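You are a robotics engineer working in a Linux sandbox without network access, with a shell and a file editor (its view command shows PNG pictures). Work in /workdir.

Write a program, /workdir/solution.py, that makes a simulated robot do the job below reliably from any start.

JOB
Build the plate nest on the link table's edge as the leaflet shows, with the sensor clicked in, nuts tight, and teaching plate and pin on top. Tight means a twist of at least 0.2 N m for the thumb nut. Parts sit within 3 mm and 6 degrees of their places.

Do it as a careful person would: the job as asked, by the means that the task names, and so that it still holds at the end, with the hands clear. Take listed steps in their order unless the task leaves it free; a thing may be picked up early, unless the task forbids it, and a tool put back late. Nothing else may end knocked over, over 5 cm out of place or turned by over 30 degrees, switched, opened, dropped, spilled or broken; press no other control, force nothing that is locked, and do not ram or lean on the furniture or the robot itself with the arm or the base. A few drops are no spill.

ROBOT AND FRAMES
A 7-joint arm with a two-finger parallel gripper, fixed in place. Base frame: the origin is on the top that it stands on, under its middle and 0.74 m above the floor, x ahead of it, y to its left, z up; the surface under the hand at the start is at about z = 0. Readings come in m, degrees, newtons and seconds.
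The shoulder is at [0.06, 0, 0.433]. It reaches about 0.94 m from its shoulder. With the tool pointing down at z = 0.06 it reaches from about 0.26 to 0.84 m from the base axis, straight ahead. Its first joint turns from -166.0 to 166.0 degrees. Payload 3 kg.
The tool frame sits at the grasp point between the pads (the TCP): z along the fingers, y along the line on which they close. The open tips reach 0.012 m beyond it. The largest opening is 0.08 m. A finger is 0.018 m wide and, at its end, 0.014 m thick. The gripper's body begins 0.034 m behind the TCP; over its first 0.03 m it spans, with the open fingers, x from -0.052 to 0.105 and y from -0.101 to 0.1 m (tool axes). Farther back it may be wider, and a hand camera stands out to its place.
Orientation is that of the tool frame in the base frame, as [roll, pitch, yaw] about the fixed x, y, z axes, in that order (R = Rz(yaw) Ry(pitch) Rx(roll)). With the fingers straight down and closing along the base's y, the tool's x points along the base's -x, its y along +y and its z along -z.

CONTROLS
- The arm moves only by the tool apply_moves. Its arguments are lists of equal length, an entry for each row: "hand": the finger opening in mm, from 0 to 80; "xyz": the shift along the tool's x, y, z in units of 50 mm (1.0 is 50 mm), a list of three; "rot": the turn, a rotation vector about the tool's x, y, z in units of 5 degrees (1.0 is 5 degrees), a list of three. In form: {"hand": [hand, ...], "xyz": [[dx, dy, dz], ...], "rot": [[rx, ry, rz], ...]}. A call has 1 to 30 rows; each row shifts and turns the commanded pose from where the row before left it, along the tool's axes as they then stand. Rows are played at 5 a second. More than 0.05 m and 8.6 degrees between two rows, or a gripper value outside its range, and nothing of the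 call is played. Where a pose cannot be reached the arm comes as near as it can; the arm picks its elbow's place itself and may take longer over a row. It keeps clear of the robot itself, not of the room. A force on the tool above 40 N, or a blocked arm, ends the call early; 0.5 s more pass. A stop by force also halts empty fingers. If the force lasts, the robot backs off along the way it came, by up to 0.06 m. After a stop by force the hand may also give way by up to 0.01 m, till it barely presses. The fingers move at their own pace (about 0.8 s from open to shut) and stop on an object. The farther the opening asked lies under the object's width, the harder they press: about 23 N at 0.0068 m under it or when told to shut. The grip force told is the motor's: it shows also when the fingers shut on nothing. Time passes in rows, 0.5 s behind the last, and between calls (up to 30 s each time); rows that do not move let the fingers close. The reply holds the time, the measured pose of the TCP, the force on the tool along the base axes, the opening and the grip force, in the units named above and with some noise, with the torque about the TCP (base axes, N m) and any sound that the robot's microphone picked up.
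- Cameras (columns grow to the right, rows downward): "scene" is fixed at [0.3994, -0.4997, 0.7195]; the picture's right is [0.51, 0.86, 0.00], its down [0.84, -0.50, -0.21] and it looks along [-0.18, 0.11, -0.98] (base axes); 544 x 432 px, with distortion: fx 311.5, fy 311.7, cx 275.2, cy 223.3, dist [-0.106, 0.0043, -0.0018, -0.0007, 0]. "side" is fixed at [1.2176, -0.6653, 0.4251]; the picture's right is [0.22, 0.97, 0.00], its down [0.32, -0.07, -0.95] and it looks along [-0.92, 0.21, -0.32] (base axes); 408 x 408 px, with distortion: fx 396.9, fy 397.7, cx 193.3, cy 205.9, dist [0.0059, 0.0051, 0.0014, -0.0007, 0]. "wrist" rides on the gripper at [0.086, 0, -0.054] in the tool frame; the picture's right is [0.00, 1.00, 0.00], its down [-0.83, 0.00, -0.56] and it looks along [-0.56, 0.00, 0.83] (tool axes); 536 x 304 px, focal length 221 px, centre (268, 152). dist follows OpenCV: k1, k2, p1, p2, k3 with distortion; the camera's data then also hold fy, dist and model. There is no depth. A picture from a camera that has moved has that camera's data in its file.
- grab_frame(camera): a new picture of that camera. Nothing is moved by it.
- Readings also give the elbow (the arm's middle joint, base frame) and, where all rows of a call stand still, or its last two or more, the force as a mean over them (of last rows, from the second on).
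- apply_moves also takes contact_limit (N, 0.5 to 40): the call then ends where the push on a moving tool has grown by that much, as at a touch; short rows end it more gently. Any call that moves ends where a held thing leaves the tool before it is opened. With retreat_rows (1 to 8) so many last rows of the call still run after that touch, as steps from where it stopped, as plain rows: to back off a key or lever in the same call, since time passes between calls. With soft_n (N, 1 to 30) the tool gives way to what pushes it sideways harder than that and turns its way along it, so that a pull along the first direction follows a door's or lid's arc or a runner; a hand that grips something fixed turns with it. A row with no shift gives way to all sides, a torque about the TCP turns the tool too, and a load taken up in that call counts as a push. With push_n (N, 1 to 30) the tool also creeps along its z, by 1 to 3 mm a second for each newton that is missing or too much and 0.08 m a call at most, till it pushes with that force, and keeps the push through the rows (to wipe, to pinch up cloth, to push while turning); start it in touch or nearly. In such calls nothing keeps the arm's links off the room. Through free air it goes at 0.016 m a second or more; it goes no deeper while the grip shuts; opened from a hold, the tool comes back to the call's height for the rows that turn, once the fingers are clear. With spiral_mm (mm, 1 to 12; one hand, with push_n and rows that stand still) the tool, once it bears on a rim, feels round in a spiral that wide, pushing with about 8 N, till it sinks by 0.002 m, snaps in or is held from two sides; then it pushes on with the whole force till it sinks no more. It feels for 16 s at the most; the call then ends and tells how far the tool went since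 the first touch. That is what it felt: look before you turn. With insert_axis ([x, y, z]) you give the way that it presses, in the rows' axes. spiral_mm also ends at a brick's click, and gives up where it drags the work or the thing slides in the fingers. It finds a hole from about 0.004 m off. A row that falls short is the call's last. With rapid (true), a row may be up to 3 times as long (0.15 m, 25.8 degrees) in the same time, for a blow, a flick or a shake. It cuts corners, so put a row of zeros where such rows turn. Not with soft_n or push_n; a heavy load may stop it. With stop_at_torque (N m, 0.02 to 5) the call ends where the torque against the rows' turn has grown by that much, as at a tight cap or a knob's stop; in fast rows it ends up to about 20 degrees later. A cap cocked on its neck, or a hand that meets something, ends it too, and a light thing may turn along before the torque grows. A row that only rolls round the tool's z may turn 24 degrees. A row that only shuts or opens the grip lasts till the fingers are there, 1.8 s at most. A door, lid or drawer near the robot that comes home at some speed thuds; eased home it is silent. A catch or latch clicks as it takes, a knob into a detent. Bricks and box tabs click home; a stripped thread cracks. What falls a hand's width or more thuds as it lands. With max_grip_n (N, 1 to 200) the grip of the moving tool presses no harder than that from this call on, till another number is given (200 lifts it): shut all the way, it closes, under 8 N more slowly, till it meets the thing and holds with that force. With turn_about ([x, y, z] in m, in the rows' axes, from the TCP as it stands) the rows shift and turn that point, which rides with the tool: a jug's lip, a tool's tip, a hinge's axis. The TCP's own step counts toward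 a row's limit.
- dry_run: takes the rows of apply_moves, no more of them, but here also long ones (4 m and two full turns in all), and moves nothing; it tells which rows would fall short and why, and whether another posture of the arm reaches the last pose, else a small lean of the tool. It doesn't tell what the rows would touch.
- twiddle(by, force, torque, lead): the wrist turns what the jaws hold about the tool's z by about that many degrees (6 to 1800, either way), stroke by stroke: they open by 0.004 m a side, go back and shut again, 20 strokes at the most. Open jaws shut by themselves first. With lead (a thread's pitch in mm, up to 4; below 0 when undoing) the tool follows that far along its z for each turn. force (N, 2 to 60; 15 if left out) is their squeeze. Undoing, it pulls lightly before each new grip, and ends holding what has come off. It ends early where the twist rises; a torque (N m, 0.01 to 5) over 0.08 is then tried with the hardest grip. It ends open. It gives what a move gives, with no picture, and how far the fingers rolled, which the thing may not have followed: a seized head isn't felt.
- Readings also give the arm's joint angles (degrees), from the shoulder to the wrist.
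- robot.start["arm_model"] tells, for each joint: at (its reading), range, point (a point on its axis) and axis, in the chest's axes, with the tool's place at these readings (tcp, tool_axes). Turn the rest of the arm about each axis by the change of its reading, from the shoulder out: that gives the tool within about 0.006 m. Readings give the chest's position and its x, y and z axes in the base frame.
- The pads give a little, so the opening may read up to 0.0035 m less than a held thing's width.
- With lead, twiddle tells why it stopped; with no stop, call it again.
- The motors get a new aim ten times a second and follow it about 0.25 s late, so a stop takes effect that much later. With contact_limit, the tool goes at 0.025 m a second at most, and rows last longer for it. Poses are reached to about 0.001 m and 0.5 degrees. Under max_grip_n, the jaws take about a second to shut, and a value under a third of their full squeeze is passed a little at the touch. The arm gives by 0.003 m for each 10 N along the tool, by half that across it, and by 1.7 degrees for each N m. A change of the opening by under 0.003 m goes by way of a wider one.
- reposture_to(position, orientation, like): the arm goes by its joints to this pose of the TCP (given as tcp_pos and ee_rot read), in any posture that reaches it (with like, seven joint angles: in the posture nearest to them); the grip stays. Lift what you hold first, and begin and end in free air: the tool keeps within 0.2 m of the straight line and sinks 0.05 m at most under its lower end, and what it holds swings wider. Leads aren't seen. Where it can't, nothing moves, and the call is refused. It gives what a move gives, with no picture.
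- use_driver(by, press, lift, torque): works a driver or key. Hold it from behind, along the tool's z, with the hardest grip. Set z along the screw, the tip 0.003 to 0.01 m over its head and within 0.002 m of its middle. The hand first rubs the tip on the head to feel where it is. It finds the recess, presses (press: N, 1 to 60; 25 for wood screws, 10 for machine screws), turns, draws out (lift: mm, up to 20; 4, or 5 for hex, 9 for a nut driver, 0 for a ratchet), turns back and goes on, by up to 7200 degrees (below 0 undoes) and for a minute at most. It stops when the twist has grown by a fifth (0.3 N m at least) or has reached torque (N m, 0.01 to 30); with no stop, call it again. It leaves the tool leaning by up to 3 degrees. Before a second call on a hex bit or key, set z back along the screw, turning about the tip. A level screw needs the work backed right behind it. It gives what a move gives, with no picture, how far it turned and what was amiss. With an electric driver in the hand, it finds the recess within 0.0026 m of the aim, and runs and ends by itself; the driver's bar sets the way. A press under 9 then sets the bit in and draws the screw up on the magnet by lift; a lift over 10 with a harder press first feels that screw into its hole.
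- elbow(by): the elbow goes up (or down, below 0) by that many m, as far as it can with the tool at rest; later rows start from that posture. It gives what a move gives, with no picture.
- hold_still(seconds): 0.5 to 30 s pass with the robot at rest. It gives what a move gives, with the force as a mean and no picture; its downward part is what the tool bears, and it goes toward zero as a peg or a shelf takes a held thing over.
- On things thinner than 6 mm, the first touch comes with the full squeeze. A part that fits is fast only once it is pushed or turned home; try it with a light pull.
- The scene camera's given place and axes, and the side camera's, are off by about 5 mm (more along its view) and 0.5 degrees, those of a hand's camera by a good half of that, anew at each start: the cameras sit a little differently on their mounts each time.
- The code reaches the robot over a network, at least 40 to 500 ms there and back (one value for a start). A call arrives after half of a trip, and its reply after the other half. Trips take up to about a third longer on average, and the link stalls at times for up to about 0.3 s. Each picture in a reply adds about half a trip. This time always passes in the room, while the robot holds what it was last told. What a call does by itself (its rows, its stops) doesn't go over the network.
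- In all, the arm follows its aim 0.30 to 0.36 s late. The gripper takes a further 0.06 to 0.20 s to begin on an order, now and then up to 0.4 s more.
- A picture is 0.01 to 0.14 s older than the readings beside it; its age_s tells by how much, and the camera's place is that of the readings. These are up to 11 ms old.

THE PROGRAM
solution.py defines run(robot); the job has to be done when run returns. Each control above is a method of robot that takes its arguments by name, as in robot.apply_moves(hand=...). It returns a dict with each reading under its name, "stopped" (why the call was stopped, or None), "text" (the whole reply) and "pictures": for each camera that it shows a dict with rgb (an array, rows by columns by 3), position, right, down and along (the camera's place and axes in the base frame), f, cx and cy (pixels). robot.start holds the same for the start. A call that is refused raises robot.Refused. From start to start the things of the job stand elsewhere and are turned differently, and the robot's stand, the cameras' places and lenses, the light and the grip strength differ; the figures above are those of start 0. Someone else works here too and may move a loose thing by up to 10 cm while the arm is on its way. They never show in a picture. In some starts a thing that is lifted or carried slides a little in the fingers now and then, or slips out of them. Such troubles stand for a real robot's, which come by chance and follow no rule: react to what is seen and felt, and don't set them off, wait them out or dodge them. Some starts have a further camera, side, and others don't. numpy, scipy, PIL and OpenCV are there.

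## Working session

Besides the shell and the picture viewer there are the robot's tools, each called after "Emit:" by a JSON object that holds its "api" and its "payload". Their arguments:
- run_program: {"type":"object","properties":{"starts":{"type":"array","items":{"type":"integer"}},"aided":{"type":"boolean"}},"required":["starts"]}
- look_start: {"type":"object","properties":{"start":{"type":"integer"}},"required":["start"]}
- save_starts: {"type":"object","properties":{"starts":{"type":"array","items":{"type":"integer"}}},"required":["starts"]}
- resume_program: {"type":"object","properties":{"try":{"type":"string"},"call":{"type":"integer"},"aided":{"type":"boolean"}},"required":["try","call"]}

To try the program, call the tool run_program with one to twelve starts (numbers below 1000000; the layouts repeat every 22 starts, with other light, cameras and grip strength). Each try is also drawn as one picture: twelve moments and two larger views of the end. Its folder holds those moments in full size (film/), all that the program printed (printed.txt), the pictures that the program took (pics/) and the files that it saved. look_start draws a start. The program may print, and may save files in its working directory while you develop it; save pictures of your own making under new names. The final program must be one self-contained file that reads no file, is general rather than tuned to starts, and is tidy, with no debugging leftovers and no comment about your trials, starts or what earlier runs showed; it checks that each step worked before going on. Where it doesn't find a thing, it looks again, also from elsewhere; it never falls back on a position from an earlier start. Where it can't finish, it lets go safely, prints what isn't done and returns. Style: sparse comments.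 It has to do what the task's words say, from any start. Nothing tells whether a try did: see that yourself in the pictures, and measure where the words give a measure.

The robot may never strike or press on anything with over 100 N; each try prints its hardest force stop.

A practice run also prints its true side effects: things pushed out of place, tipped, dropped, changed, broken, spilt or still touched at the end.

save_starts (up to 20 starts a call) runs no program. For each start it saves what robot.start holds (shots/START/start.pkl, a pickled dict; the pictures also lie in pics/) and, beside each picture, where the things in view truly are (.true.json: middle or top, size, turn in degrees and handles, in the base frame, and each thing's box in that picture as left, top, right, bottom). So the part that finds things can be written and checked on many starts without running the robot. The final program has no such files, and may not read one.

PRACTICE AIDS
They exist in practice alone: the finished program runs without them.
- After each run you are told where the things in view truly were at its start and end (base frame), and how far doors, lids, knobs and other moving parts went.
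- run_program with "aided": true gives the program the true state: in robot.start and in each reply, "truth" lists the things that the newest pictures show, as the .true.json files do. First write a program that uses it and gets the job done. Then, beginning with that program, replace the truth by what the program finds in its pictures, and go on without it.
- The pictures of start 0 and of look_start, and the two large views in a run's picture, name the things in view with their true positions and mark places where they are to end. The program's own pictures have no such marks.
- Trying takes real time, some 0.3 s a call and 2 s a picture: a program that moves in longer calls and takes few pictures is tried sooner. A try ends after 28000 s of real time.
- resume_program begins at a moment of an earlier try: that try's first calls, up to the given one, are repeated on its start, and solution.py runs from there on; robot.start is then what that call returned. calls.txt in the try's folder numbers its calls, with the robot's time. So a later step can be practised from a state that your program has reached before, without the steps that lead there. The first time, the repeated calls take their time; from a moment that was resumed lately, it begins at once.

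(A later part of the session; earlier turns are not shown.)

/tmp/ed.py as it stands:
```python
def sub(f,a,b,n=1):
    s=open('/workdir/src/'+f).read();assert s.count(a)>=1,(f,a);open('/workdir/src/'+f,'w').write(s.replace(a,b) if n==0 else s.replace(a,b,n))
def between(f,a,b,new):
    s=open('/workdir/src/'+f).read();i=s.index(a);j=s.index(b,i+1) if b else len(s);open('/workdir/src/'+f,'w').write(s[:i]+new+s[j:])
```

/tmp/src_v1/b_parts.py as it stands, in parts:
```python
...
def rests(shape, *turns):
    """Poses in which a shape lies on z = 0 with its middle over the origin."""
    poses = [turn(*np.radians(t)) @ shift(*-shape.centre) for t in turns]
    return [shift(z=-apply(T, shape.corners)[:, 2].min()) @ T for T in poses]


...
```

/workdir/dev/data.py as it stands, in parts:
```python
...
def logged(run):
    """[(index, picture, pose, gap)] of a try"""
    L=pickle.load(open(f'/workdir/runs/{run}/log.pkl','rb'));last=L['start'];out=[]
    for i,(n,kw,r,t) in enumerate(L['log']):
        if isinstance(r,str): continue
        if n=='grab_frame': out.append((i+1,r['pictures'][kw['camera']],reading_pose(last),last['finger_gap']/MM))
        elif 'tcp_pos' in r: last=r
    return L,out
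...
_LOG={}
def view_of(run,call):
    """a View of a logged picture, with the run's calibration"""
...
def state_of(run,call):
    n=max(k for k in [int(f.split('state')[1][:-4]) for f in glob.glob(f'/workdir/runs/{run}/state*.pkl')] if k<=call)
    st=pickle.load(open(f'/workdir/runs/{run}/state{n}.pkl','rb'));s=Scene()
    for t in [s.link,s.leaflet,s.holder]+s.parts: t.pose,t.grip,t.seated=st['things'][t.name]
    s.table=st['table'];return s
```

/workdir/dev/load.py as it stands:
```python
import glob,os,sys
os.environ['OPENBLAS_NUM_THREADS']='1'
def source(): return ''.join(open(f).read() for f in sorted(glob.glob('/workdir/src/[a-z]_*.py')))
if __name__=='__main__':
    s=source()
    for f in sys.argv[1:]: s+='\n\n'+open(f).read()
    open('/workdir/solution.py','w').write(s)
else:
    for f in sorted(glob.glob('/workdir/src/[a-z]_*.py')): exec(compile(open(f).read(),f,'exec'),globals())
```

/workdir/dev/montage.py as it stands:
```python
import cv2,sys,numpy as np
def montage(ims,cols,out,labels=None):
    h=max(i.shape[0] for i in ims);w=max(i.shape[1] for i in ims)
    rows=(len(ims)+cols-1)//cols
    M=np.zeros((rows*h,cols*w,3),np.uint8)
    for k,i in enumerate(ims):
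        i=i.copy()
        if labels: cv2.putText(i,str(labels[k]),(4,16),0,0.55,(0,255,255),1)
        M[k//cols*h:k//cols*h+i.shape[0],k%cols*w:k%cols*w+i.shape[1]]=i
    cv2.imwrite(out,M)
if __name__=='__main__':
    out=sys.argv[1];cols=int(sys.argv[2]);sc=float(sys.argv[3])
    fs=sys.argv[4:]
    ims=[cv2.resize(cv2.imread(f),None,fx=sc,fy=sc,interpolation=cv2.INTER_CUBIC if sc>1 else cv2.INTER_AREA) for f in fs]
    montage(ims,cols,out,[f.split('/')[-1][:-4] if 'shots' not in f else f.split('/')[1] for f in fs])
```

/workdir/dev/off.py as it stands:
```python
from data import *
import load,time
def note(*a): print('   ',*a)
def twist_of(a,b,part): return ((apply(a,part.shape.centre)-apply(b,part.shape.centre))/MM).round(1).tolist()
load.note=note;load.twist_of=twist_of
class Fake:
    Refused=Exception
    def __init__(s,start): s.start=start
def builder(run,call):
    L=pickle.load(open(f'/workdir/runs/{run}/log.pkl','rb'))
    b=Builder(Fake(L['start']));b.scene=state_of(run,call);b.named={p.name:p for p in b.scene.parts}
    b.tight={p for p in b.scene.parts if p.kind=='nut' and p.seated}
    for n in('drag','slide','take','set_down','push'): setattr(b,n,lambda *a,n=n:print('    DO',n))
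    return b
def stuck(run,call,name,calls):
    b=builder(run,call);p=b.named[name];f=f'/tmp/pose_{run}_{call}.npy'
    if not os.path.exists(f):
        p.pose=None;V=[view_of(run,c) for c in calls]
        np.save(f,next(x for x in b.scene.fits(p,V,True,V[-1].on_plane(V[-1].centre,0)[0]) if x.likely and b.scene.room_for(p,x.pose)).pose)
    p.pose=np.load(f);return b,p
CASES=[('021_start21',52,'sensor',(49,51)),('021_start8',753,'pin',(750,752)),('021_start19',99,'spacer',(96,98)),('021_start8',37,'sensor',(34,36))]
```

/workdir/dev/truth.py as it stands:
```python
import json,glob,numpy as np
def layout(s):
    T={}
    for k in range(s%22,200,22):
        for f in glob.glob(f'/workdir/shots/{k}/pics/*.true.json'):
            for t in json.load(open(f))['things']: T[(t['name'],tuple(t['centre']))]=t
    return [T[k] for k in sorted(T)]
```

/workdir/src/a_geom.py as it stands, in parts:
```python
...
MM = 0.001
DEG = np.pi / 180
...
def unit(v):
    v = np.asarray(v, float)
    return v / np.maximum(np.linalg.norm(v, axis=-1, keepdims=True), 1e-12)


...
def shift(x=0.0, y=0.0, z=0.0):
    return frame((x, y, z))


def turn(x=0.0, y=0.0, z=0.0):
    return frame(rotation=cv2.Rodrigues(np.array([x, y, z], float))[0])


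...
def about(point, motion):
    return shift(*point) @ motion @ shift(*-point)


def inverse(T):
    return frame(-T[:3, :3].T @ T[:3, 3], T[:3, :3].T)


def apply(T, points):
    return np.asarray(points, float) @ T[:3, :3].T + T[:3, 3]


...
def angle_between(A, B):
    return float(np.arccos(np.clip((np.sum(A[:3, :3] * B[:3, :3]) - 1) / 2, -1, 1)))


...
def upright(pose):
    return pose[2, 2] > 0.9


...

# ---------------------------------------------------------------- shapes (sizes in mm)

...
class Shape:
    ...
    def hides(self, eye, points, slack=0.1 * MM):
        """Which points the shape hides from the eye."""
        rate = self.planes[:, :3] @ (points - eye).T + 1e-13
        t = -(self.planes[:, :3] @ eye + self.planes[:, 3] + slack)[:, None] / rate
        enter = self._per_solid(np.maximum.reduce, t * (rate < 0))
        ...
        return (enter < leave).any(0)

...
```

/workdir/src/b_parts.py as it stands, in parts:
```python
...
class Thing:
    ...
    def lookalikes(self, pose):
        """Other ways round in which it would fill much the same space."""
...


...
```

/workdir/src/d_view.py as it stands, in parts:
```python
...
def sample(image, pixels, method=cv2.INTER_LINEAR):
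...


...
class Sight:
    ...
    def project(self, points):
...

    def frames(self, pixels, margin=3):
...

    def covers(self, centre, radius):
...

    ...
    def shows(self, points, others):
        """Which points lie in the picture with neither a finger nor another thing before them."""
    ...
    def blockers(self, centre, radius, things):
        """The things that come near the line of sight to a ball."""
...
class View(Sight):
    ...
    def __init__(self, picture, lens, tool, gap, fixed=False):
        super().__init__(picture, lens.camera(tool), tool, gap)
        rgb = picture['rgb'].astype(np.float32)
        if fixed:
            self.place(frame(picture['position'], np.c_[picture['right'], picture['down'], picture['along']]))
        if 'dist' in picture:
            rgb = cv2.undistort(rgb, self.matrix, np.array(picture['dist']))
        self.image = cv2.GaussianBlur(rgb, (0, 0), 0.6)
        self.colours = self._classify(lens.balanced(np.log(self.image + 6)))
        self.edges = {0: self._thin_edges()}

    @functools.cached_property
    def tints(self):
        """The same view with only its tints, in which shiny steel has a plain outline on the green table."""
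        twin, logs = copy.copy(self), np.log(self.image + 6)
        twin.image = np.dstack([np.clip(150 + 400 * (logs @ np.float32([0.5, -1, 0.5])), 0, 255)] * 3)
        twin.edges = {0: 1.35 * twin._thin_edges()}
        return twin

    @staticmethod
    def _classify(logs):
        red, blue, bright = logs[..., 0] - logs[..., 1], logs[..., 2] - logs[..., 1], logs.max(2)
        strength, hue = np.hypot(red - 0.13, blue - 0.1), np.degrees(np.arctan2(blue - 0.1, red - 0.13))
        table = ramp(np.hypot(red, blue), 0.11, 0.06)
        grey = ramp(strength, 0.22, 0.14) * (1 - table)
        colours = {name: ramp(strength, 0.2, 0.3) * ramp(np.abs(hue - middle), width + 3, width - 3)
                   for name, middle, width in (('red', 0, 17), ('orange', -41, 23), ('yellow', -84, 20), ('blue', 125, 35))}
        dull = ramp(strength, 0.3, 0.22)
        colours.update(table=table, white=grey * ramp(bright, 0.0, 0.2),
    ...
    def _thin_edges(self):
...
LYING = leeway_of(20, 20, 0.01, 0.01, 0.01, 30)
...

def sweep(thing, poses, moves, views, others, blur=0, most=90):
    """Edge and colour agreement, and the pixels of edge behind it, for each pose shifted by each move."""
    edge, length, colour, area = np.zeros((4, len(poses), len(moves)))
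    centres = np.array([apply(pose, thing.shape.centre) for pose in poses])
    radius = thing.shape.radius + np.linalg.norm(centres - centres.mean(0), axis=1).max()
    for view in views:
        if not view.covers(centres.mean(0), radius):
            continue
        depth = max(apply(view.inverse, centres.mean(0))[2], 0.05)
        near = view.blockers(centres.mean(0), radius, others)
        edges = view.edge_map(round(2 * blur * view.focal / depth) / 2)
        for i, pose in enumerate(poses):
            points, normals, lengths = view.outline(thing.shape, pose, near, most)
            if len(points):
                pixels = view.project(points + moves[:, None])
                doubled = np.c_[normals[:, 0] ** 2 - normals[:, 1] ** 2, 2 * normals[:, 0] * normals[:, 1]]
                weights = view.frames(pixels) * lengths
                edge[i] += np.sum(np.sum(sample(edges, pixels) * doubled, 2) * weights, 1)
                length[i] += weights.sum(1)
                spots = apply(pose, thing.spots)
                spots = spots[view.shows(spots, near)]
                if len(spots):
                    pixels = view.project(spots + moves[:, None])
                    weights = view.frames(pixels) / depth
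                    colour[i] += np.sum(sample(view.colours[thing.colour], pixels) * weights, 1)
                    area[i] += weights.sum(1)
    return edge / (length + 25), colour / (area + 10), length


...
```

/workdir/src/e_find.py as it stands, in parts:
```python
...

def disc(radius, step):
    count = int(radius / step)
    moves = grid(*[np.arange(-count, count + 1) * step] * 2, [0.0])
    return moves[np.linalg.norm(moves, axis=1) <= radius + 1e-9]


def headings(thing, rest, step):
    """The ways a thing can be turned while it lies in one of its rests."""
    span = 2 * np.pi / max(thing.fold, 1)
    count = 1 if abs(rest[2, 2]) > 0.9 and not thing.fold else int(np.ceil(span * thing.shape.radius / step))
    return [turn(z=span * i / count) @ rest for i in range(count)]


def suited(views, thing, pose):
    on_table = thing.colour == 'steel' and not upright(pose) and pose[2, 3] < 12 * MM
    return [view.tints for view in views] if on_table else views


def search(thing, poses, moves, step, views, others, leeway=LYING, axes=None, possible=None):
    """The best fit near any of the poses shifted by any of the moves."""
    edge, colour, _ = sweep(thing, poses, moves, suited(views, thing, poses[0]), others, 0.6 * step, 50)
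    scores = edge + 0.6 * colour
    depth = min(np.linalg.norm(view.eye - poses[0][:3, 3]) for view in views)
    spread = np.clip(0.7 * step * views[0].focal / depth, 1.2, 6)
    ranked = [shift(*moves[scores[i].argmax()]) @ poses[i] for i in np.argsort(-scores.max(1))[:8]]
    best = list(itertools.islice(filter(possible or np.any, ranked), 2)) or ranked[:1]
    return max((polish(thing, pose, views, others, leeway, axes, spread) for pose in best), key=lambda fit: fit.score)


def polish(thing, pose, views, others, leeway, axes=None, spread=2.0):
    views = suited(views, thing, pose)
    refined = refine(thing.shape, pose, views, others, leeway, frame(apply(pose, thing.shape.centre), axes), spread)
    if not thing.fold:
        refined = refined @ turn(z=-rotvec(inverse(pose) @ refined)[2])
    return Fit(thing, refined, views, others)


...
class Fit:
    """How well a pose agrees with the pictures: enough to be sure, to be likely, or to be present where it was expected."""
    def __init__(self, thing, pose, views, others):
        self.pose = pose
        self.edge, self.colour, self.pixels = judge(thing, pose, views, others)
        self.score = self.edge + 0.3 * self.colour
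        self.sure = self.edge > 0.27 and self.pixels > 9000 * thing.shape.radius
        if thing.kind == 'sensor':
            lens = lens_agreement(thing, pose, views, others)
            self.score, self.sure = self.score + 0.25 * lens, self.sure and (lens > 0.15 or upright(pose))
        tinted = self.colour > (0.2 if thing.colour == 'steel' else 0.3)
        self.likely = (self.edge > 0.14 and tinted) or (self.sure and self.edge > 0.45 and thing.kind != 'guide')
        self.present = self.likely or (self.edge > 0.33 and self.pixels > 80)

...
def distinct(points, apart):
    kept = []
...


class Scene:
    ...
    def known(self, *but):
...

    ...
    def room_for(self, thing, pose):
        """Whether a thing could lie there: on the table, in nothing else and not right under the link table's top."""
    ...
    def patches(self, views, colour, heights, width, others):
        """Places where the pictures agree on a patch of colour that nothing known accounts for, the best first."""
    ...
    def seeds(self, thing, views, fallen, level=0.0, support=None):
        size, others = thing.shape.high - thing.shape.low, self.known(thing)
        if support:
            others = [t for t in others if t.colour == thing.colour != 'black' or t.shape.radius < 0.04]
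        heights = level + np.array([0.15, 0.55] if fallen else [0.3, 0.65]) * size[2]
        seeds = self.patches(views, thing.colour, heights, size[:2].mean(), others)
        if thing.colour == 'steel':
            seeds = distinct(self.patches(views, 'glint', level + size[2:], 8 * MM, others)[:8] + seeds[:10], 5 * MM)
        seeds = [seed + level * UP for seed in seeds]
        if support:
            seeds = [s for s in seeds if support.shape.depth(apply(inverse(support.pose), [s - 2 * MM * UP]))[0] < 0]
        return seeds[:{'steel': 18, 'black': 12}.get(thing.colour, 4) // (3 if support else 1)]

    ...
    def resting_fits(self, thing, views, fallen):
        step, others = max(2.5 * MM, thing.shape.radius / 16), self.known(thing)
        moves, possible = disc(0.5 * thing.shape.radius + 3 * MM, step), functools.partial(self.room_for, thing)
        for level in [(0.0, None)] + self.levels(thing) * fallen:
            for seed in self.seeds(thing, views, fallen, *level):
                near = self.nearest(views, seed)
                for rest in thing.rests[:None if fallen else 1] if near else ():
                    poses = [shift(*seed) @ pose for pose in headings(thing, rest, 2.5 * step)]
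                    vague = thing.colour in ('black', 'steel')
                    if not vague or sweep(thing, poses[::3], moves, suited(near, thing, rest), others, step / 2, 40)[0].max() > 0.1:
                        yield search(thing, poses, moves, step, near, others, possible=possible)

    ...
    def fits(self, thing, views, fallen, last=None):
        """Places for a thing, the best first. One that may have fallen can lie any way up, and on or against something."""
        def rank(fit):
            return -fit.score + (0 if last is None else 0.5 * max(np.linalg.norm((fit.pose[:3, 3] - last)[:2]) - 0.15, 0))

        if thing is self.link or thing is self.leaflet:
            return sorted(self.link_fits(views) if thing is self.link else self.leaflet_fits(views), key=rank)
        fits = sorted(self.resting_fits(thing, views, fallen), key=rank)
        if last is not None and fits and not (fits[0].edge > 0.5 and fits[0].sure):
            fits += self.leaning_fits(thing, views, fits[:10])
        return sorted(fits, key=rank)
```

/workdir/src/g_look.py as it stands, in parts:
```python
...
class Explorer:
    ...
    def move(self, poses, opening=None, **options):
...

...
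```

View /workdir/view/m.png

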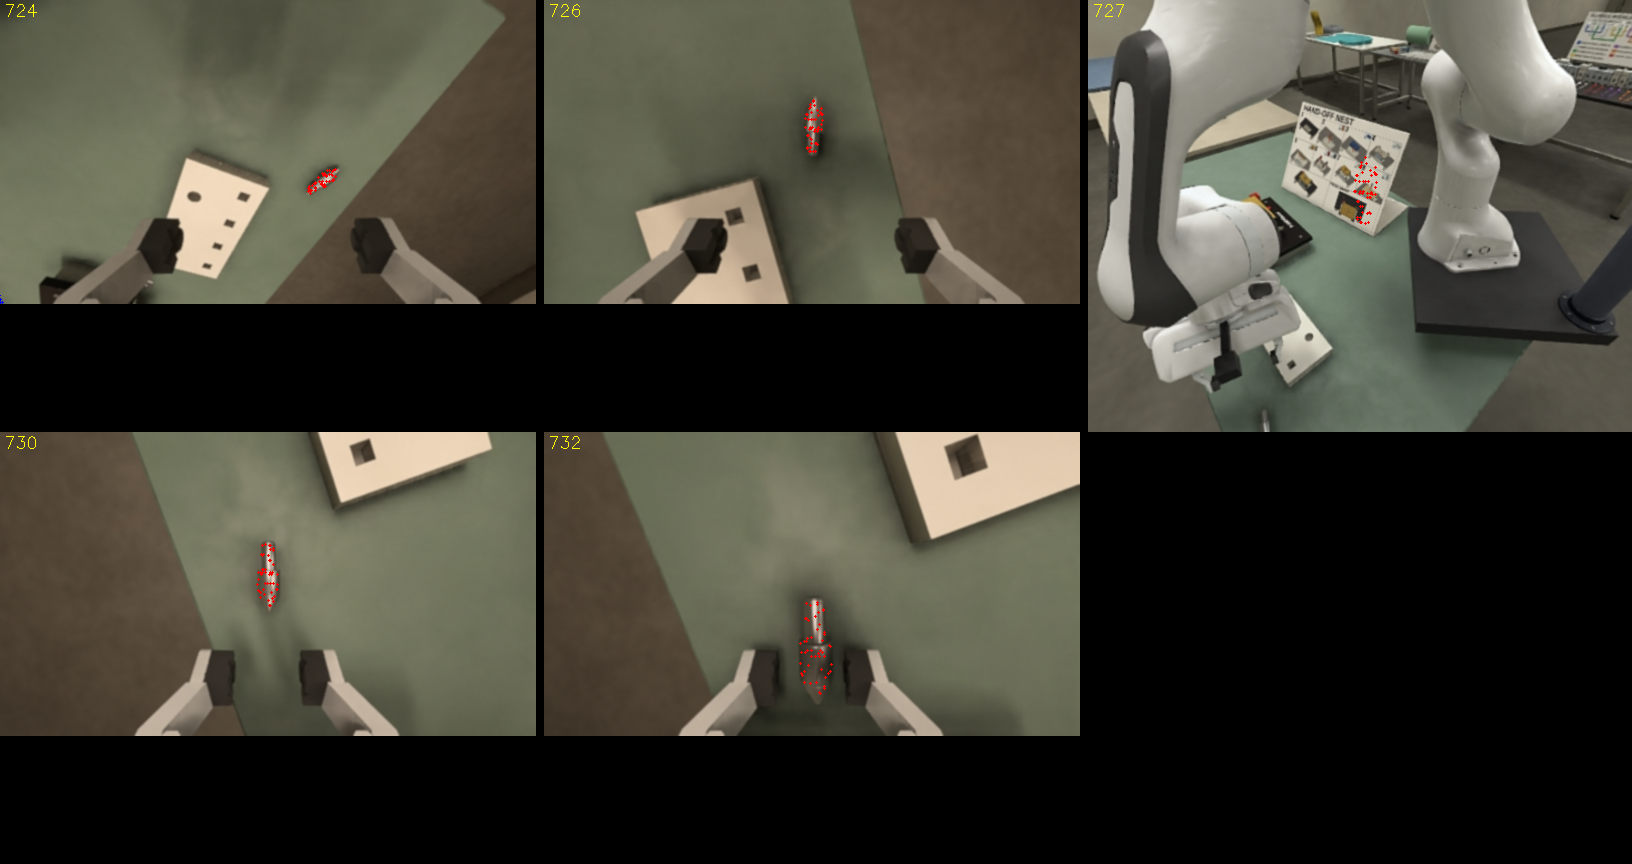

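```bash
cd /workdir && cat > /tmp/e1.py <<'E'
exec(open('/tmp/ed.py').read())
between('d_view.py','    @functools.cached_property\n    def tints','    @staticmethod\n    def _classify','')
sub('d_view.py',"""        self.edges = {0: self._thin_edges()}
""","""        small = np.ones((int(21 * MM * self.focal / self.eye[2]) | 1,) * 2, np.uint8)
        self.colours['speck'] = cv2.morphologyEx(cv2.GaussianBlur(1 - self.colours['table'], (0, 0), 0.7), cv2.MORPH_TOPHAT, small)
        self.edges = {0: self._thin_edges()}
""")
sub('d_view.py','''def sweep(thing, poses, moves, views, others, blur=0, most=90):
    """Edge and colour agreement, and the pixels of edge behind it, for each pose shifted by each move."""
''','''def mirrors_table(thing, pose):
    return thing.colour == 'steel' and not upright(pose) and pose[2, 3] < 12 * MM


def silhouette(thing, poses, moves, views, others):
    """Like sweep, for steel on the table: it has few edges, but shows as a speck in the green."""
    shared, own, stray = np.zeros((3, len(poses), len(moves)))
    shape, step = thing.shape, 1.5 * MM
    centre, radius = apply(poses[0], shape.centre), shape.radius + 5 * MM
    for view in (view for view in views if view.covers(centre, radius)):
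        ray = centre - view.eye
        side = unit(np.cross(ray, view.pose[:3, 1]))
        sheet = centre + disc(radius, step) @ [side, np.cross(unit(ray), side), ray]
        sheet = sheet[view.shows(sheet, view.blockers(centre, radius, others))]
        if len(sheet):
            rays = [apply(inverse(pose), np.vstack([view.eye, 2 * sheet - view.eye])) for pose in poses]
            inner, outer = (np.float32([shape.hides(r[0], r[1:], slack) for r in rays]) for slack in (0.7 * MM, -5 * MM))
            pixels = view.project(sheet + moves[:, None])
            weights = view.frames(pixels) * view.focal * step ** 2 / (5 * MM * np.linalg.norm(ray))
            specks = (sample(view.colours['speck'], pixels) * weights).T
            shared, own, stray = shared + inner @ specks, own + inner @ weights.T, stray + (outer - inner) @ specks
    return shared / (own + stray + 10) - 0.25, shared / (own + 10), own


def sweep(thing, poses, moves, views, others, blur=0, most=90):
    """Edge and colour agreement, and the pixels of edge behind it, for each pose shifted by each move."""
    if mirrors_table(thing, poses[0]):
        return silhouette(thing, poses, moves, views, others)
''')
between('e_find.py','def suited(','def search(','')
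sub('e_find.py','suited(views, thing, poses[0])','views')
sub('e_find.py','suited(near, thing, rest)','near')
sub('e_find.py','''    views = suited(views, thing, pose)
''','''    if mirrors_table(thing, pose):
        for step in (1.5 * MM, 0.6 * MM):
            centre, moves = apply(pose, thing.shape.centre), disc(3 * step, step)
            poses = [about(centre, turn(z=1.5 * i * step / thing.shape.radius)) @ pose for i in range(-3, 4)]
            scores = silhouette(thing, poses, moves, views, others)[0] - 3 * np.linalg.norm(moves, axis=1)
            best = np.argmax(scores.max(1) - 0.001 * np.abs(np.arange(-3, 4)))
            pose = shift(*moves[scores[best].argmax()]) @ poses[best]
        return Fit(thing, pose, views, others)
''')
sub('e_find.py','''            seeds = distinct(self.patches(views, 'glint', level + size[2:], 8 * MM, others)[:8] + seeds[:10], 5 * MM)
''','''            specks = self.patches(views, 'speck', [8 * MM], 25 * MM, others)[:5] if fallen and not support else []
            seeds = distinct(specks + self.patches(views, 'glint', level + size[2:], 8 * MM, others)[:8] + seeds[:10], 5 * MM)
''')
# disc is needed by the silhouette
s=open('src/e_find.py').read();i=s.index('def disc(');j=s.index('def headings(');d=s[i:j]
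open('src/e_find.py','w').write(s[:i]+s[j:])
sub('a_geom.py','# ---------------------------------------------------------------- shapes',d+'# ---------------------------------------------------------------- shapes')
E
python3 /tmp/e1.py && cat > dev/t33.py <<'E'
from off import *
import data
SET=pickle.load(open('/tmp/pins.pkl','rb'))
for run,a,C,pose in SET:
    s=state_of(run,a);p=s.parts[-1];o=s.known(p)
    V=[v for v in (view_of(run,c) for c in C) if v.size[0]==536]
    t=time.time();f=polish(p,pose,V,o,LYING);print(run,a,f,round(time.time()-t,2),'rival',polish(p,p.lookalikes(f.pose)[0],V,o,LYING))
    for v in V:
        g=polish(p,f.pose,[v],o,LYING);r=polish(p,p.lookalikes(f.pose)[0],[v],o,LYING,spread=3)
        u=search(p,[shift(*apply(f.pose,p.shape.centre)[:2])],disc(.04,2.5*MM),2.5*MM,[v],o)
        print(f'   px{g.pixels:4.0f} e{g.edge:.2f} c{g.colour:.2f} lead {g.score-r.score:5.2f} off {np.linalg.norm(apply(g.pose,p.shape.centre)-apply(f.pose,p.shape.centre))/MM:.1f} {angle_between(g.pose,f.pose)/DEG:.0f}  upright e{u.edge:.2f}')
E
time python3 dev/t33.py
```

```text
021_start8 722 e0.54 c0.88 px519 at [406.6 345.9   7.9] up-0.00 0.24 rival e0.44 c0.80 px538 at [385.6 387.8   7.9] up0.00
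   px  77 e0.41 c0.69 lead  0.04 off 0.0 0  upright e0.02
   px 113 e0.48 c0.89 lead  0.06 off 0.6 2  upright e0.07
   px 131 e0.51 c0.88 lead  0.13 off 0.6 0  upright e0.10
   px 197 e0.55 c0.84 lead  0.14 off 0.0 0  upright e0.07
021_start8 745 e0.29 c0.76 px518 at [599.2 -51.6   7.9] up-0.00 0.43 rival e0.25 c0.71 px523 at [569.5 -13.2   7.9] up0.00
   px  89 e0.35 c0.82 lead  0.09 off 0.6 0  upright e0.04
   px  90 e0.30 c0.80 lead  0.05 off 0.0 0  upright e0.00
   px  87 e0.34 c0.81 lead  0.08 off 0.0 0  upright e0.09
   px  88 e0.37 c0.82 lead  0.06 off 0.0 2  upright e0.06
   px  90 e0.29 c0.82 lead  0.05 off 0.6 3  upright e0.05
   px  69 e-0.22 c0.03 lead  0.00 off 5.7 17  upright e0.13
024_start101 300 e0.47 c0.81 px834 at [ 375.8 -327.6    7.9] up0.00 0.6 rival e0.41 c0.77 px832 at [ 384.6 -374.     7.9] up-0.00
   px 123 e0.50 c0.82 lead  0.12 off 1.5 0  upright e0.05
   px  76 e0.42 c0.73 lead  0.06 off 0.0 2  upright e0.18
   px  55 e0.38 c0.71 lead -0.01 off 1.6 0  upright e0.15
   px 121 e0.49 c0.82 lead  0.10 off 0.8 0  upright e0.16
   px  96 e0.43 c0.73 lead  0.09 off 2.1 2  upright e0.17
   px  85 e0.33 c0.65 lead  0.04 off 4.2 2  upright e0.15
   px  35 e0.22 c0.50 lead  0.05 off 3.6 9  upright e0.14
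   px 117 e0.53 c0.82 lead  0.12 off 1.1 0  upright e0.08
   px 114 e0.47 c0.82 lead  0.06 off 1.3 0  upright e0.10
024_start107 311 e0.50 c0.82 px802 at [ 425.8 -331.     7.9] up0.00 0.72 rival e0.41 c0.76 px812 at [ 396.5 -368.9    7.9] up-0.00
   px  55 e0.42 c0.70 lead  0.12 off 0.6 2  upright e0.00
   px 115 e0.47 c0.80 lead  0.11 off 0.0 2  upright e0.00
   px  89 e0.44 c0.75 lead  0.06 off 1.1 2  upright e0.04
   px  84 e0.47 c0.77 lead  0.11 off 1.3 0  upright e0.05
   px  62 e0.42 c0.75 lead  0.07 off 1.7 0  upright e0.16
   px  81 e0.42 c0.70 lead  0.08 off 0.8 0  upright e0.16
   px  85 e0.46 c0.76 lead  0.14 off 0.9 0  upright e0.01
   px 116 e0.48 c0.78 lead  0.11 off 0.0 0  upright e0.00
   px 115 e0.47 c0.77 lead  0.11 off 0.6 0  upright e0.00
024_start107 346 e0.48 c0.82 px765 at [ 415.7 -293.4    7.9] up-0.00 0.71 rival e0.40 c0.77 px765 at [ 391.5 -333.9    7.9] up0.00
   px  90 e0.39 c0.71 lead  0.07 off 2.6 0  upright e0.17
   px  98 e0.48 c0.78 lead  0.11 off 0.9 0  upright e0.22
   px  87 e0.45 c0.81 lead  0.12 off 0.7 2  upright e0.16
   px  77 e0.43 c0.72 lead  0.06 off 0.0 2  upright e0.21
   px  92 e0.46 c0.78 lead  0.10 off 0.0 0  upright e0.10
   px  90 e0.45 c0.75 lead  0.11 off 0.0 0  upright e0.10
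   px  80 e0.41 c0.76 lead  0.09 off 1.6 2  upright e0.12
   px  60 e0.33 c0.73 lead  0.04 off 1.7 0  upright e0.18
   px  89 e0.46 c0.75 lead  0.11 off 0.9 0  upright e0.14
019_start64 341 e0.48 c0.78 px273 at [424.6 134.4   7.9] up-0.00 0.18 rival e0.42 c0.75 px269 at [396.8 174.2   7.9] up0.00
   px  51 e0.36 c0.67 lead  0.04 off 0.6 0  upright e0.07
   px 116 e0.49 c0.78 lead  0.10 off 0.6 0  upright e0.13
   px 105 e0.46 c0.75 lead  0.07 off 2.6 0  upright e0.06
real	0m33.268s
user	0m31.228s
sys	0m1.543s
```

```bash
cd /workdir && grep -h "hover pin" runs/024_start*/notes.txt runs/02[01]_start*/notes.txt | cut -c1-120 | head -40; cat dev/show.py | head -20; python3 dev/show.py 3 024_start101 293 296 301 304 306 310
```

```text
[310] hover pin e0.11 c0.20 px84 at [ 372.3 -315.4    0. ] up1.00 1 [0.7 0.4 0. ]
[413] hover pin e0.13 c0.80 px186 at [ 376.9 -326.9    7.9] up0.00 2 [ 0.6 -0.3 -0. ]
[530] hover pin e0.22 c0.80 px184 at [ 375.3 -327.5    7.9] up0.00 1 [ 3.2  0.9 -0. ]
[718] hover pin e0.18 c0.68 px137 at [ 339.8 -270.6   79.8] up1.00 1 [ 6.4 -4.1 -0. ]
[348] hover pin e0.45 c0.65 px134 at [406.3 171.8   0. ] up1.00 1 [ 0.7 -0.   0. ]
[433] hover pin e0.33 c0.35 px126 at [520.4 440.3  -0. ] up1.00 1 [ 0.5  0.3 -0. ]
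[329] hover pin e0.39 c0.50 px136 at [ 410.3 -240.6    0. ] up1.00 1 [-0.2  1.  -0. ]
[307] hover pin e0.41 c0.44 px137 at [ 380.9 -294.     0. ] up1.00 1 [ 0.3 -0.9 -0. ]
[438] hover pin e0.33 c0.66 px140 at [270.9 245.4   0. ] up1.00 1 [ 1.1  1.  -0. ]
[306] hover pin e0.50 c0.81 px141 at [517.2  35.3   0. ] up1.00 1 [ 1.1 -0.7 -0. ]
[301] hover pin e0.22 c0.35 px137 at [ 475.7 -270.3    0. ] up1.00 1 [-0.7  1.  -0. ]
[339] hover pin e0.24 c0.90 px524 at [ 426.5 -331.8    7.9] up-0.00 3 [-0.1 -0.1 -0. ]
[453] hover pin e0.00 c0.78 px155 at [ 272.2 -337.7   52.8] up0.00 1 [-4.2 -3.5 -0. ]
[531] hover pin e0.36 c0.77 px38 at [ 364.3 -492.3    0.8] up0.74 1 [-1.9 -1.8  0. ]
[533] hover pin e0.22 c0.63 px76 at [ 364.9 -492.     0.8] up0.74 2 [0.6 0.2 0. ]
[352] hover pin e0.40 c0.39 px138 at [430.  127.2   0. ] up1.00 1 [-1.  -0.2 -0. ]
[304] hover pin e0.37 c0.66 px135 at [ 88.  393.7  -0. ] up1.00 1 [-0.5 -0.1 -0. ]
[392] hover pin e0.33 c0.50 px147 at [375.3 371.9   0. ] up1.00 1 [ 0.1 -0.1 -0. ]
[717] hover pin e0.45 c0.74 px136 at [408.2 344.9   0. ] up1.00 [-0.  -0.6 -0. ]
[730] hover pin e0.20 c0.85 px211 at [406.8 346.8   7.9] up0.00 [-0.1  1.1  0. ]
from data import *
from montage import montage
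import sys
run=sys.argv[2];L,P=logged(run);P={i:p for i,p,t,g in P}
calls=[int(c) for c in sys.argv[3:]]
montage([np.ascontiguousarray(P[c]['rgb'][...,::-1]) for c in calls],int(sys.argv[1]),'view/m.png',[str(c) for c in calls])Traceback (most recent call last):
  File "/workdir/dev/show.py", line 6, in <module>
    montage([np.ascontiguousarray(P[c]['rgb'][...,::-1]) for c in calls],int(sys.argv[1]),'view/m.png',[str(c) for c in calls])
                                  ~^^^
KeyError: 293
```

View /workdir/view/m.png

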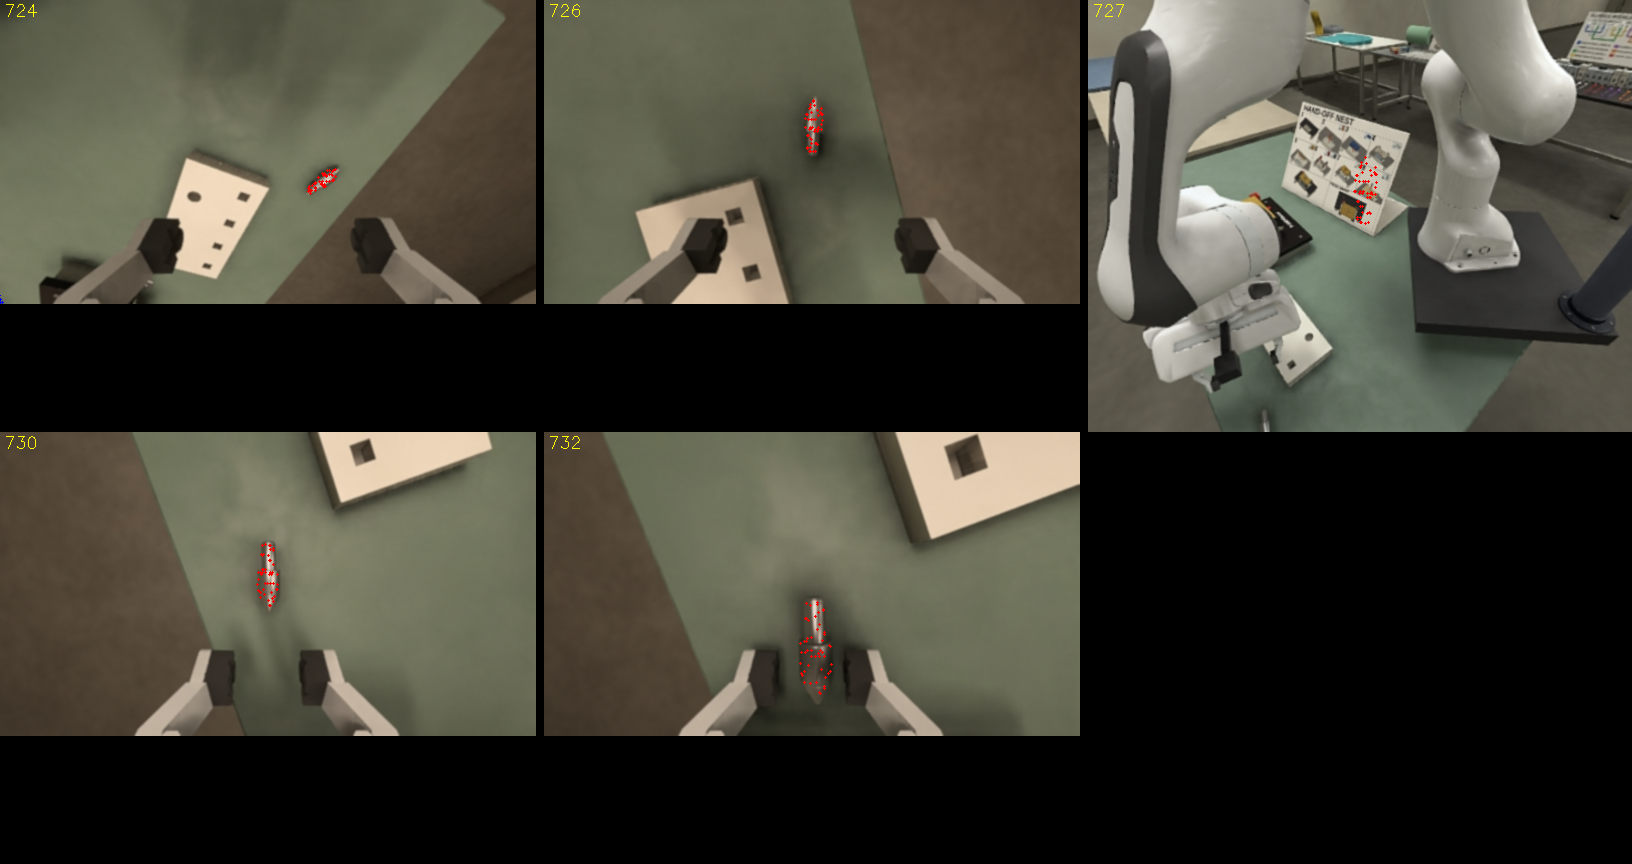

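```bash
cd /workdir && cat > dev/show.py <<'E'
from data import *
from montage import montage
import sys
run=sys.argv[2];L,P=logged(run);P={i:p for i,p,t,g in P}
calls=[c for a in sys.argv[3:] for lo,hi in [(a.split('-')*2)[:2]] for c in range(int(lo),int(hi)+1) if c in P]
montage([np.ascontiguousarray(P[c]['rgb'][...,::-1]) for c in calls],int(sys.argv[1]),'view/m.png',[str(c) for c in calls])
E
python3 dev/show.py 3 024_start101 292-312
```

```text
(no output)
```

View /workdir/view/m.png

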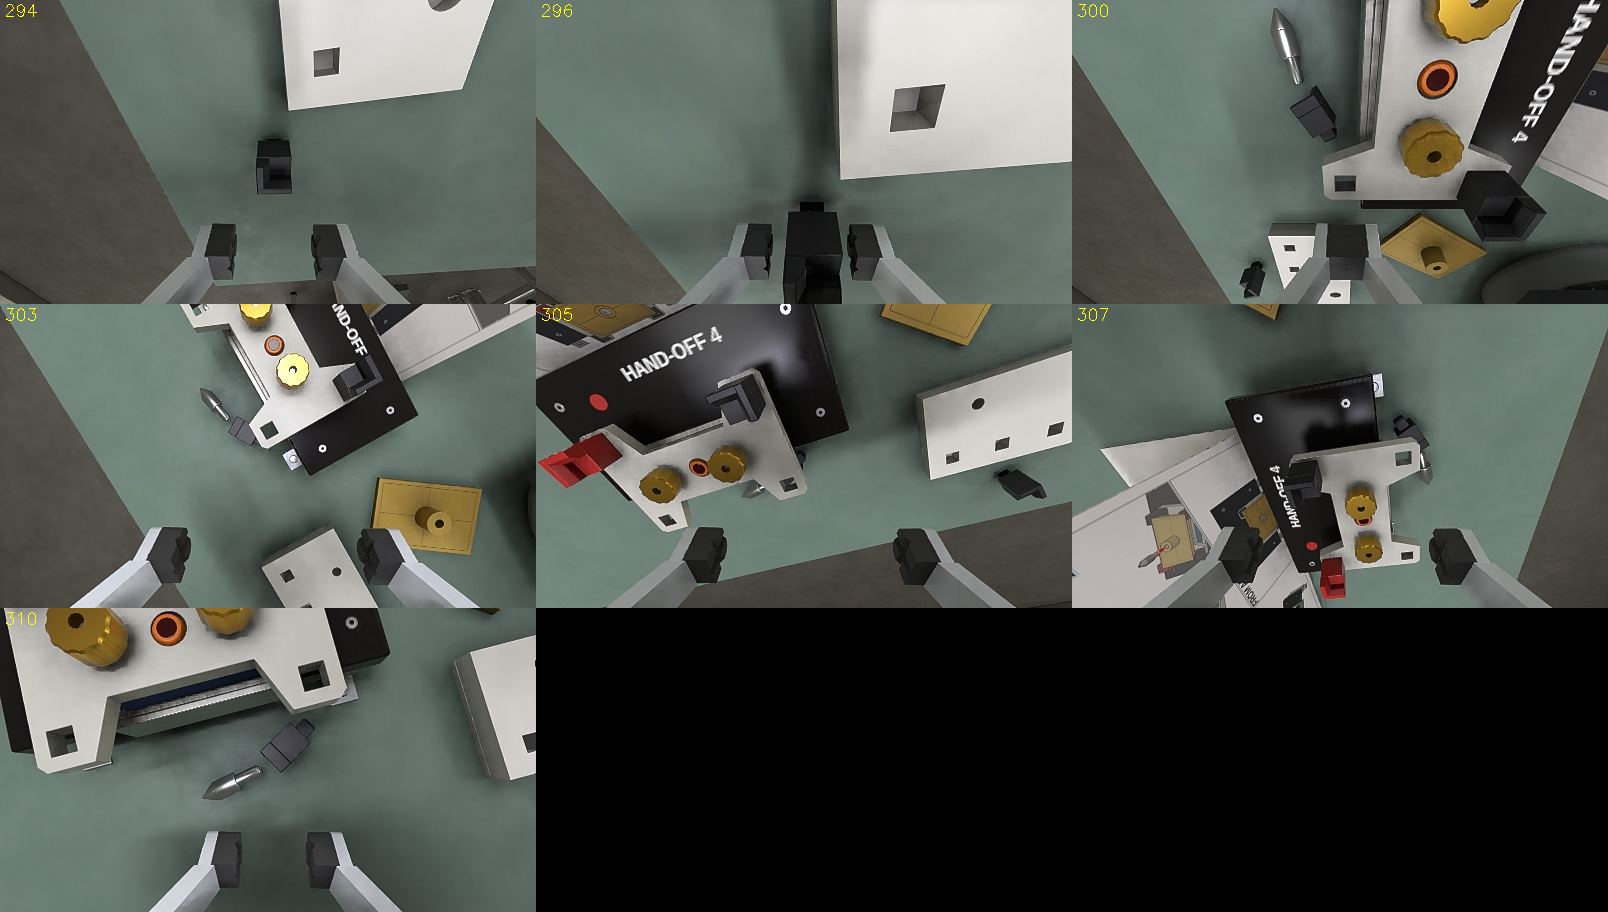

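```bash
cd /workdir && cat > dev/t34.py <<'E'
from off import *
import data
for run in sorted(glob.glob('runs/024_start*')):
    run=run[5:];txt=open(f'runs/{run}/notes.txt').read()
    c0=int(re.search(r'\[(\d+)\] PLAN sensor',txt)[1]);s=state_of(run,c0);p=s.parts[-1];o=s.known(p);pose=p.pose
    L,P=logged(run)
    C=[c for c,*_ in P if c<=c0]+[int(c) for c in re.findall(r'\[(\d+)\] (?:hover|at) pin',txt)[:2]]
    row=[]
    for c in C:
        v=view_of(run,c)
        if v.shows(apply(pose,p.spots),o).mean()<.7: continue
        f=polish(p,pose,[v],o,LYING)
        mv=disc(.005,.001);e,col,px=silhouette(p,[pose],mv,[v],o);k=e[0].argmax()
        away=unit((pose[:3,3]-v.eye)*(1,1,0))
        ly=search(p,[shift(*pose[:3,3]+.015*away)@q for q in headings(p,p.rests[1],6*MM)],disc(.015,2.5*MM),2.5*MM,[v],o)
        row.append(f'{f.edge:.2f}/{e[0,k]:.2f}/{ly.edge:.2f}(px{f.pixels:.0f}/{px[0,k]:.0f},{np.linalg.norm(shift(*mv[k])[:3,3]+pose[:3,3]-f.pose[:3,3])/MM:.1f})')
    print(run,' '.join(row));data._LOG.clear()
E
time python3 dev/t34.py
```

```text
024_start100 0.19/-0.25/-0.25(px45/27,3.6) 0.21/-0.21/-0.20(px31/20,7.1) 0.31/-0.24/-0.24(px37/20,3.1) 0.61/-0.00/0.05(px140/65,3.8) 0.54/-0.09/-0.07(px87/57,3.2) 0.57/-0.03/0.03(px134/65,3.7)
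024_start101 0.28/-0.20/-0.16(px35/23,4.8) 0.28/-0.22/-0.20(px35/20,0.7) 0.18/-0.17/-0.10(px29/21,2.6) 0.34/-0.25/-0.25(px26/7,4.7) 0.35/-0.23/-0.24(px52/30,5.2) 0.41/-0.23/-0.23(px42/23,4.9) 0.51/-0.18/-0.06(px109/66,4.8) 0.44/0.01/0.16(px94/69,4.3) 0.51/0.12/0.13(px103/69,4.5) 0.58/-0.18/-0.18(px95/39,5.0) 0.11/0.04/0.30(px84/52,4.1) 0.01/-0.25/-0.01(px123/73,4.9)
024_start102 0.38/-0.25/-0.22(px46/27,3.3) 0.37/-0.24/-0.24(px26/12,2.7) 0.18/-0.16/-0.15(px31/19,5.7) 0.49/-0.21/-0.22(px141/64,1.7) 0.38/0.20/0.22(px137/64,3.2) 0.45/0.33/0.36(px134/98,2.0) 0.48/0.28/0.27(px263/182,3.9)
024_start103 0.32/-0.23/-0.23(px51/31,3.5) 0.37/-0.25/-0.24(px25/13,1.3) 0.26/-0.20/-0.21(px30/19,4.8) 0.49/-0.13/-0.09(px78/48,3.3) 0.44/-0.03/-0.08(px98/63,4.9) 0.39/-0.14/-0.13(px136/97,4.7) 0.57/-0.01/0.11(px275/187,0.9)
024_start104 0.32/-0.17/-0.18(px52/29,3.7) 0.15/-0.11/-0.11(px31/21,4.5) 0.41/-0.22/-0.21(px114/66,3.6) 0.42/-0.18/-0.11(px93/63,4.3) 0.56/0.07/0.16(px182/69,4.7) 0.41/0.06/0.09(px137/99,5.3) 0.53/0.31/0.25(px277/189,3.0)
024_start105 0.28/0.12/0.20(px81/33,3.3) 0.18/-0.23/-0.20(px47/27,3.8) 0.13/-0.18/-0.18(px29/18,3.2) 0.57/0.22/0.01(px116/43,4.4) 0.33/0.29/0.34(px140/102,3.9) 0.51/0.34/0.33(px258/188,4.7)
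024_start106 0.29/-0.24/-0.25(px50/30,3.9) 0.25/-0.25/-0.25(px30/20,4.7) 0.59/0.06/0.13(px134/61,4.4) 0.42/0.04/0.06(px89/58,4.0) 0.50/0.27/0.30(px141/101,3.4) 0.05/0.44/0.30(px289/202,4.3)
024_start107 0.19/-0.24/-0.24(px48/29,4.6) 0.24/-0.25/-0.25(px31/20,6.1) 0.27/-0.25/-0.25(px37/20,5.3) 0.58/-0.06/-0.00(px140/67,4.1) 0.51/-0.13/-0.12(px89/58,1.1) 0.48/-0.00/0.08(px138/67,4.0) 0.22/-0.08/-0.05(px137/99,3.7) 0.56/0.26/0.18(px273/189,2.9)
024_start108 0.38/-0.25/-0.25(px48/29,0.6) 0.33/-0.23/-0.22(px42/18,5.2) 0.34/-0.25/-0.24(px42/18,2.3) 0.39/-0.23/-0.23(px99/62,1.0) 0.40/-0.18/-0.17(px138/101,0.2) 0.57/0.19/0.10(px276/186,2.4)
024_start109 0.46/-0.15/-0.11(px51/16,2.1) 0.38/-0.20/-0.20(px50/19,0.7) 0.52/0.13/-0.10(px103/38,1.1) 0.18/-0.19/-0.19(px114/71,3.2) 0.59/-0.08/-0.04(px128/62,2.4) 0.37/0.15/0.18(px135/97,4.2) 0.65/0.38/0.26(px280/191,4.9)
024_start110 0.38/-0.24/-0.24(px46/26,3.3) 0.32/-0.14/-0.15(px35/20,2.8) 0.61/-0.17/-0.15(px121/69,3.4) 0.59/-0.07/0.00(px91/65,2.9) 0.56/0.01/0.05(px127/68,4.4)
024_start111 0.33/-0.04/-0.07(px44/26,3.7) 0.27/-0.24/-0.20(px33/19,5.6) 0.30/-0.25/-0.19(px33/21,2.0) 0.47/-0.13/-0.06(px130/68,2.1) 0.61/0.10/0.16(px117/67,3.5) 0.50/-0.07/0.02(px93/66,3.0) 0.49/-0.08/-0.07(px80/41,2.4) 0.61/0.35/0.46(px172/116,4.2) 0.55/0.22/0.19(px293/167,5.1) -0.04/0.09/0.14(px127/77,12.2) 0.04/-0.14/-0.12(px148/107,4.9) 0.06/0.15/-0.25(px295/203,4.8)
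real	1m24.762s
user	1m28.240s
sys	0m2.060s
```

```bash
cd /workdir && cat > /tmp/e2.py <<'E'
exec(open('/tmp/ed.py').read())
sub('d_view.py','(5 * MM * np.linalg.norm(ray))','(4 * MM * np.linalg.norm(ray))')
sub('e_find.py','''        self.likely = (self.edge > 0.14 and tinted)''','''        vague = thing.colour == 'steel' and not upright(pose)
        self.likely = (self.edge > 0.14 + 0.1 * vague and tinted)''')
sub('e_find.py',"if last is not None and fits and not","if last is not None and thing.colour != 'steel' and fits and not")
E
python3 /tmp/e2.py; cat > dev/t35.py <<'E'
from off import *
import data
SET=pickle.load(open('/tmp/pins.pkl','rb'))
for (run,a,C,pose),spans in zip(SET,[[(722,724),(722,726)],[(745,752)],[(300,303),(300,310),(413,430)],[(308,311),(308,316),(308,335)],[(346,352),(346,373)],[(341,343)]]):
  for lo,hi in spans:
    s=state_of(run,hi);p=s.parts[-1];p.pose=None;o=s.known(p);view_of(run,C[0])
    V=[v for v in (view_of(run,c) for c in data._LOG[run][0] if lo<=c<=hi) if v.size[0]==536]
    t=time.time();F=[f for f in s.fits(p,V,True,pose[:3,3]+(0.03,0,0)) if f.likely and s.room_for(p,f.pose)]
    print(run,lo,hi,len(V),'views',round(time.time()-t),'s true',(pose[:3,3]/MM).round())
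    for f in F[:4]: print('    ',f,f.sure)
E
time python3 dev/t35.py
```

```text
021_start8 722 724 1 views 2 s true [407. 346.   8.]
     e0.42 c0.71 px96 at [406.6 345.8   7.9] up0.00 False
     e0.42 c0.71 px96 at [406.6 345.8   7.9] up0.00 False
021_start8 722 726 2 views 6 s true [407. 346.   8.]
     e0.49 c0.86 px237 at [407.2 345.5   7.9] up0.00 True
     e0.49 c0.85 px237 at [406.8 345.9   7.9] up0.00 True
     e0.48 c0.85 px237 at [406.8 346.4   7.9] up0.00 True
     e0.48 c0.85 px237 at [406.8 346.4   7.9] up0.00 True
021_start8 745 752 4 views 15 s true [602. -54.   8.]
     e0.34 c0.86 px226 at [599.4 -52.7   7.9] up0.00 False
     e0.34 c0.85 px228 at [598.4 -51.8   7.9] up0.00 True
     e0.34 c0.85 px228 at [598.5 -51.8   7.9] up0.00 True
     e0.31 c0.77 px186 at [594.2 -44.2   7.9] up0.00 False
024_start101 300 303 2 views 19 s true [ 376. -328.    8.]
     e0.51 c0.83 px248 at [ 375.4 -326.3    7.9] up0.00 True
     e0.51 c0.83 px247 at [ 375.4 -326.8    7.9] up0.00 True
     e0.51 c0.83 px247 at [ 375.3 -326.7    7.9] up0.00 True
     e0.50 c0.83 px247 at [ 375.8 -326.7    7.9] up0.00 True
024_start101 300 310 5 views 13 s true [ 376. -328.    8.]
     e0.49 c0.80 px459 at [ 375.  -327.3    7.9] up0.00 True
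     e0.25 c0.65 px56 at [430.9  -3.   26.5] up0.00 False
     e0.17 c0.72 px84 at [ 229.1 -452.1   44.9] up1.00 False
024_start101 413 430 7 views 18 s true [ 376. -328.    8.]
     e0.51 c0.81 px513 at [ 375.7 -327.1    7.9] up0.00 True
     e0.51 c0.81 px514 at [ 375.9 -327.2    7.9] up0.00 True
     e0.19 c0.39 px258 at [323.3 -45.9  -0. ] up1.00 False
024_start107 308 311 2 views 7 s true [ 426. -332.    8.]
024_start107 308 316 4 views 11 s true [ 426. -332.    8.]
     e0.37 c0.66 px99 at [ 426.6 -331.1    7.9] up0.00 False
     e0.37 c0.66 px101 at [ 426.7 -330.8    7.9] up0.00 False
     e0.37 c0.65 px102 at [ 426.4 -330.4    7.9] up0.00 False
     e0.14 c0.86 px66 at [ 392.3 -430.7    0. ] up1.00 False
024_start107 308 335 14 views 16 s true [ 426. -332.    8.]
     e0.51 c0.83 px499 at [ 425.8 -331.     7.9] up0.00 True
     e0.51 c0.83 px499 at [ 425.8 -331.     7.9] up0.00 True
     e0.51 c0.83 px499 at [ 425.8 -331.1    7.9] up0.00 True
     e0.51 c0.83 px499 at [ 426.  -331.4    7.9] up0.00 True
024_start107 346 352 4 views 16 s true [ 417. -295.    8.]
     e0.43 c0.76 px389 at [ 416.7 -293.4    7.9] up0.00 True
     e0.42 c0.75 px390 at [ 417.2 -292.9    7.9] up0.00 True
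     e0.40 c0.73 px394 at [ 418.1 -291.6    7.9] up0.00 True
     e0.34 c0.69 px397 at [ 393.1 -332.9    7.9] up0.00 True
024_start107 346 373 14 views 15 s true [ 417. -295.    8.]
     e0.49 c0.82 px462 at [ 416.  -292.9    7.9] up0.00 True
     e0.49 c0.82 px462 at [ 416.  -293.     7.9] up0.00 True
     e0.32 c0.69 px442 at [ 383.4 -342.7    7.9] up0.00 True
019_start64 341 343 2 views 7 s true [424. 134.   8.]
     e0.48 c0.79 px209 at [425.  134.6   7.9] up0.00 False
     e0.48 c0.79 px209 at [425.  134.6   7.9] up0.00 False
     e0.48 c0.79 px208 at [424.3 134.    7.9] up0.00 False
     e0.48 c0.79 px208 at [424.7 133.6   7.9] up0.00 False
real	2m53.742s
user	3m7.004s
sys	0m3.254s
```

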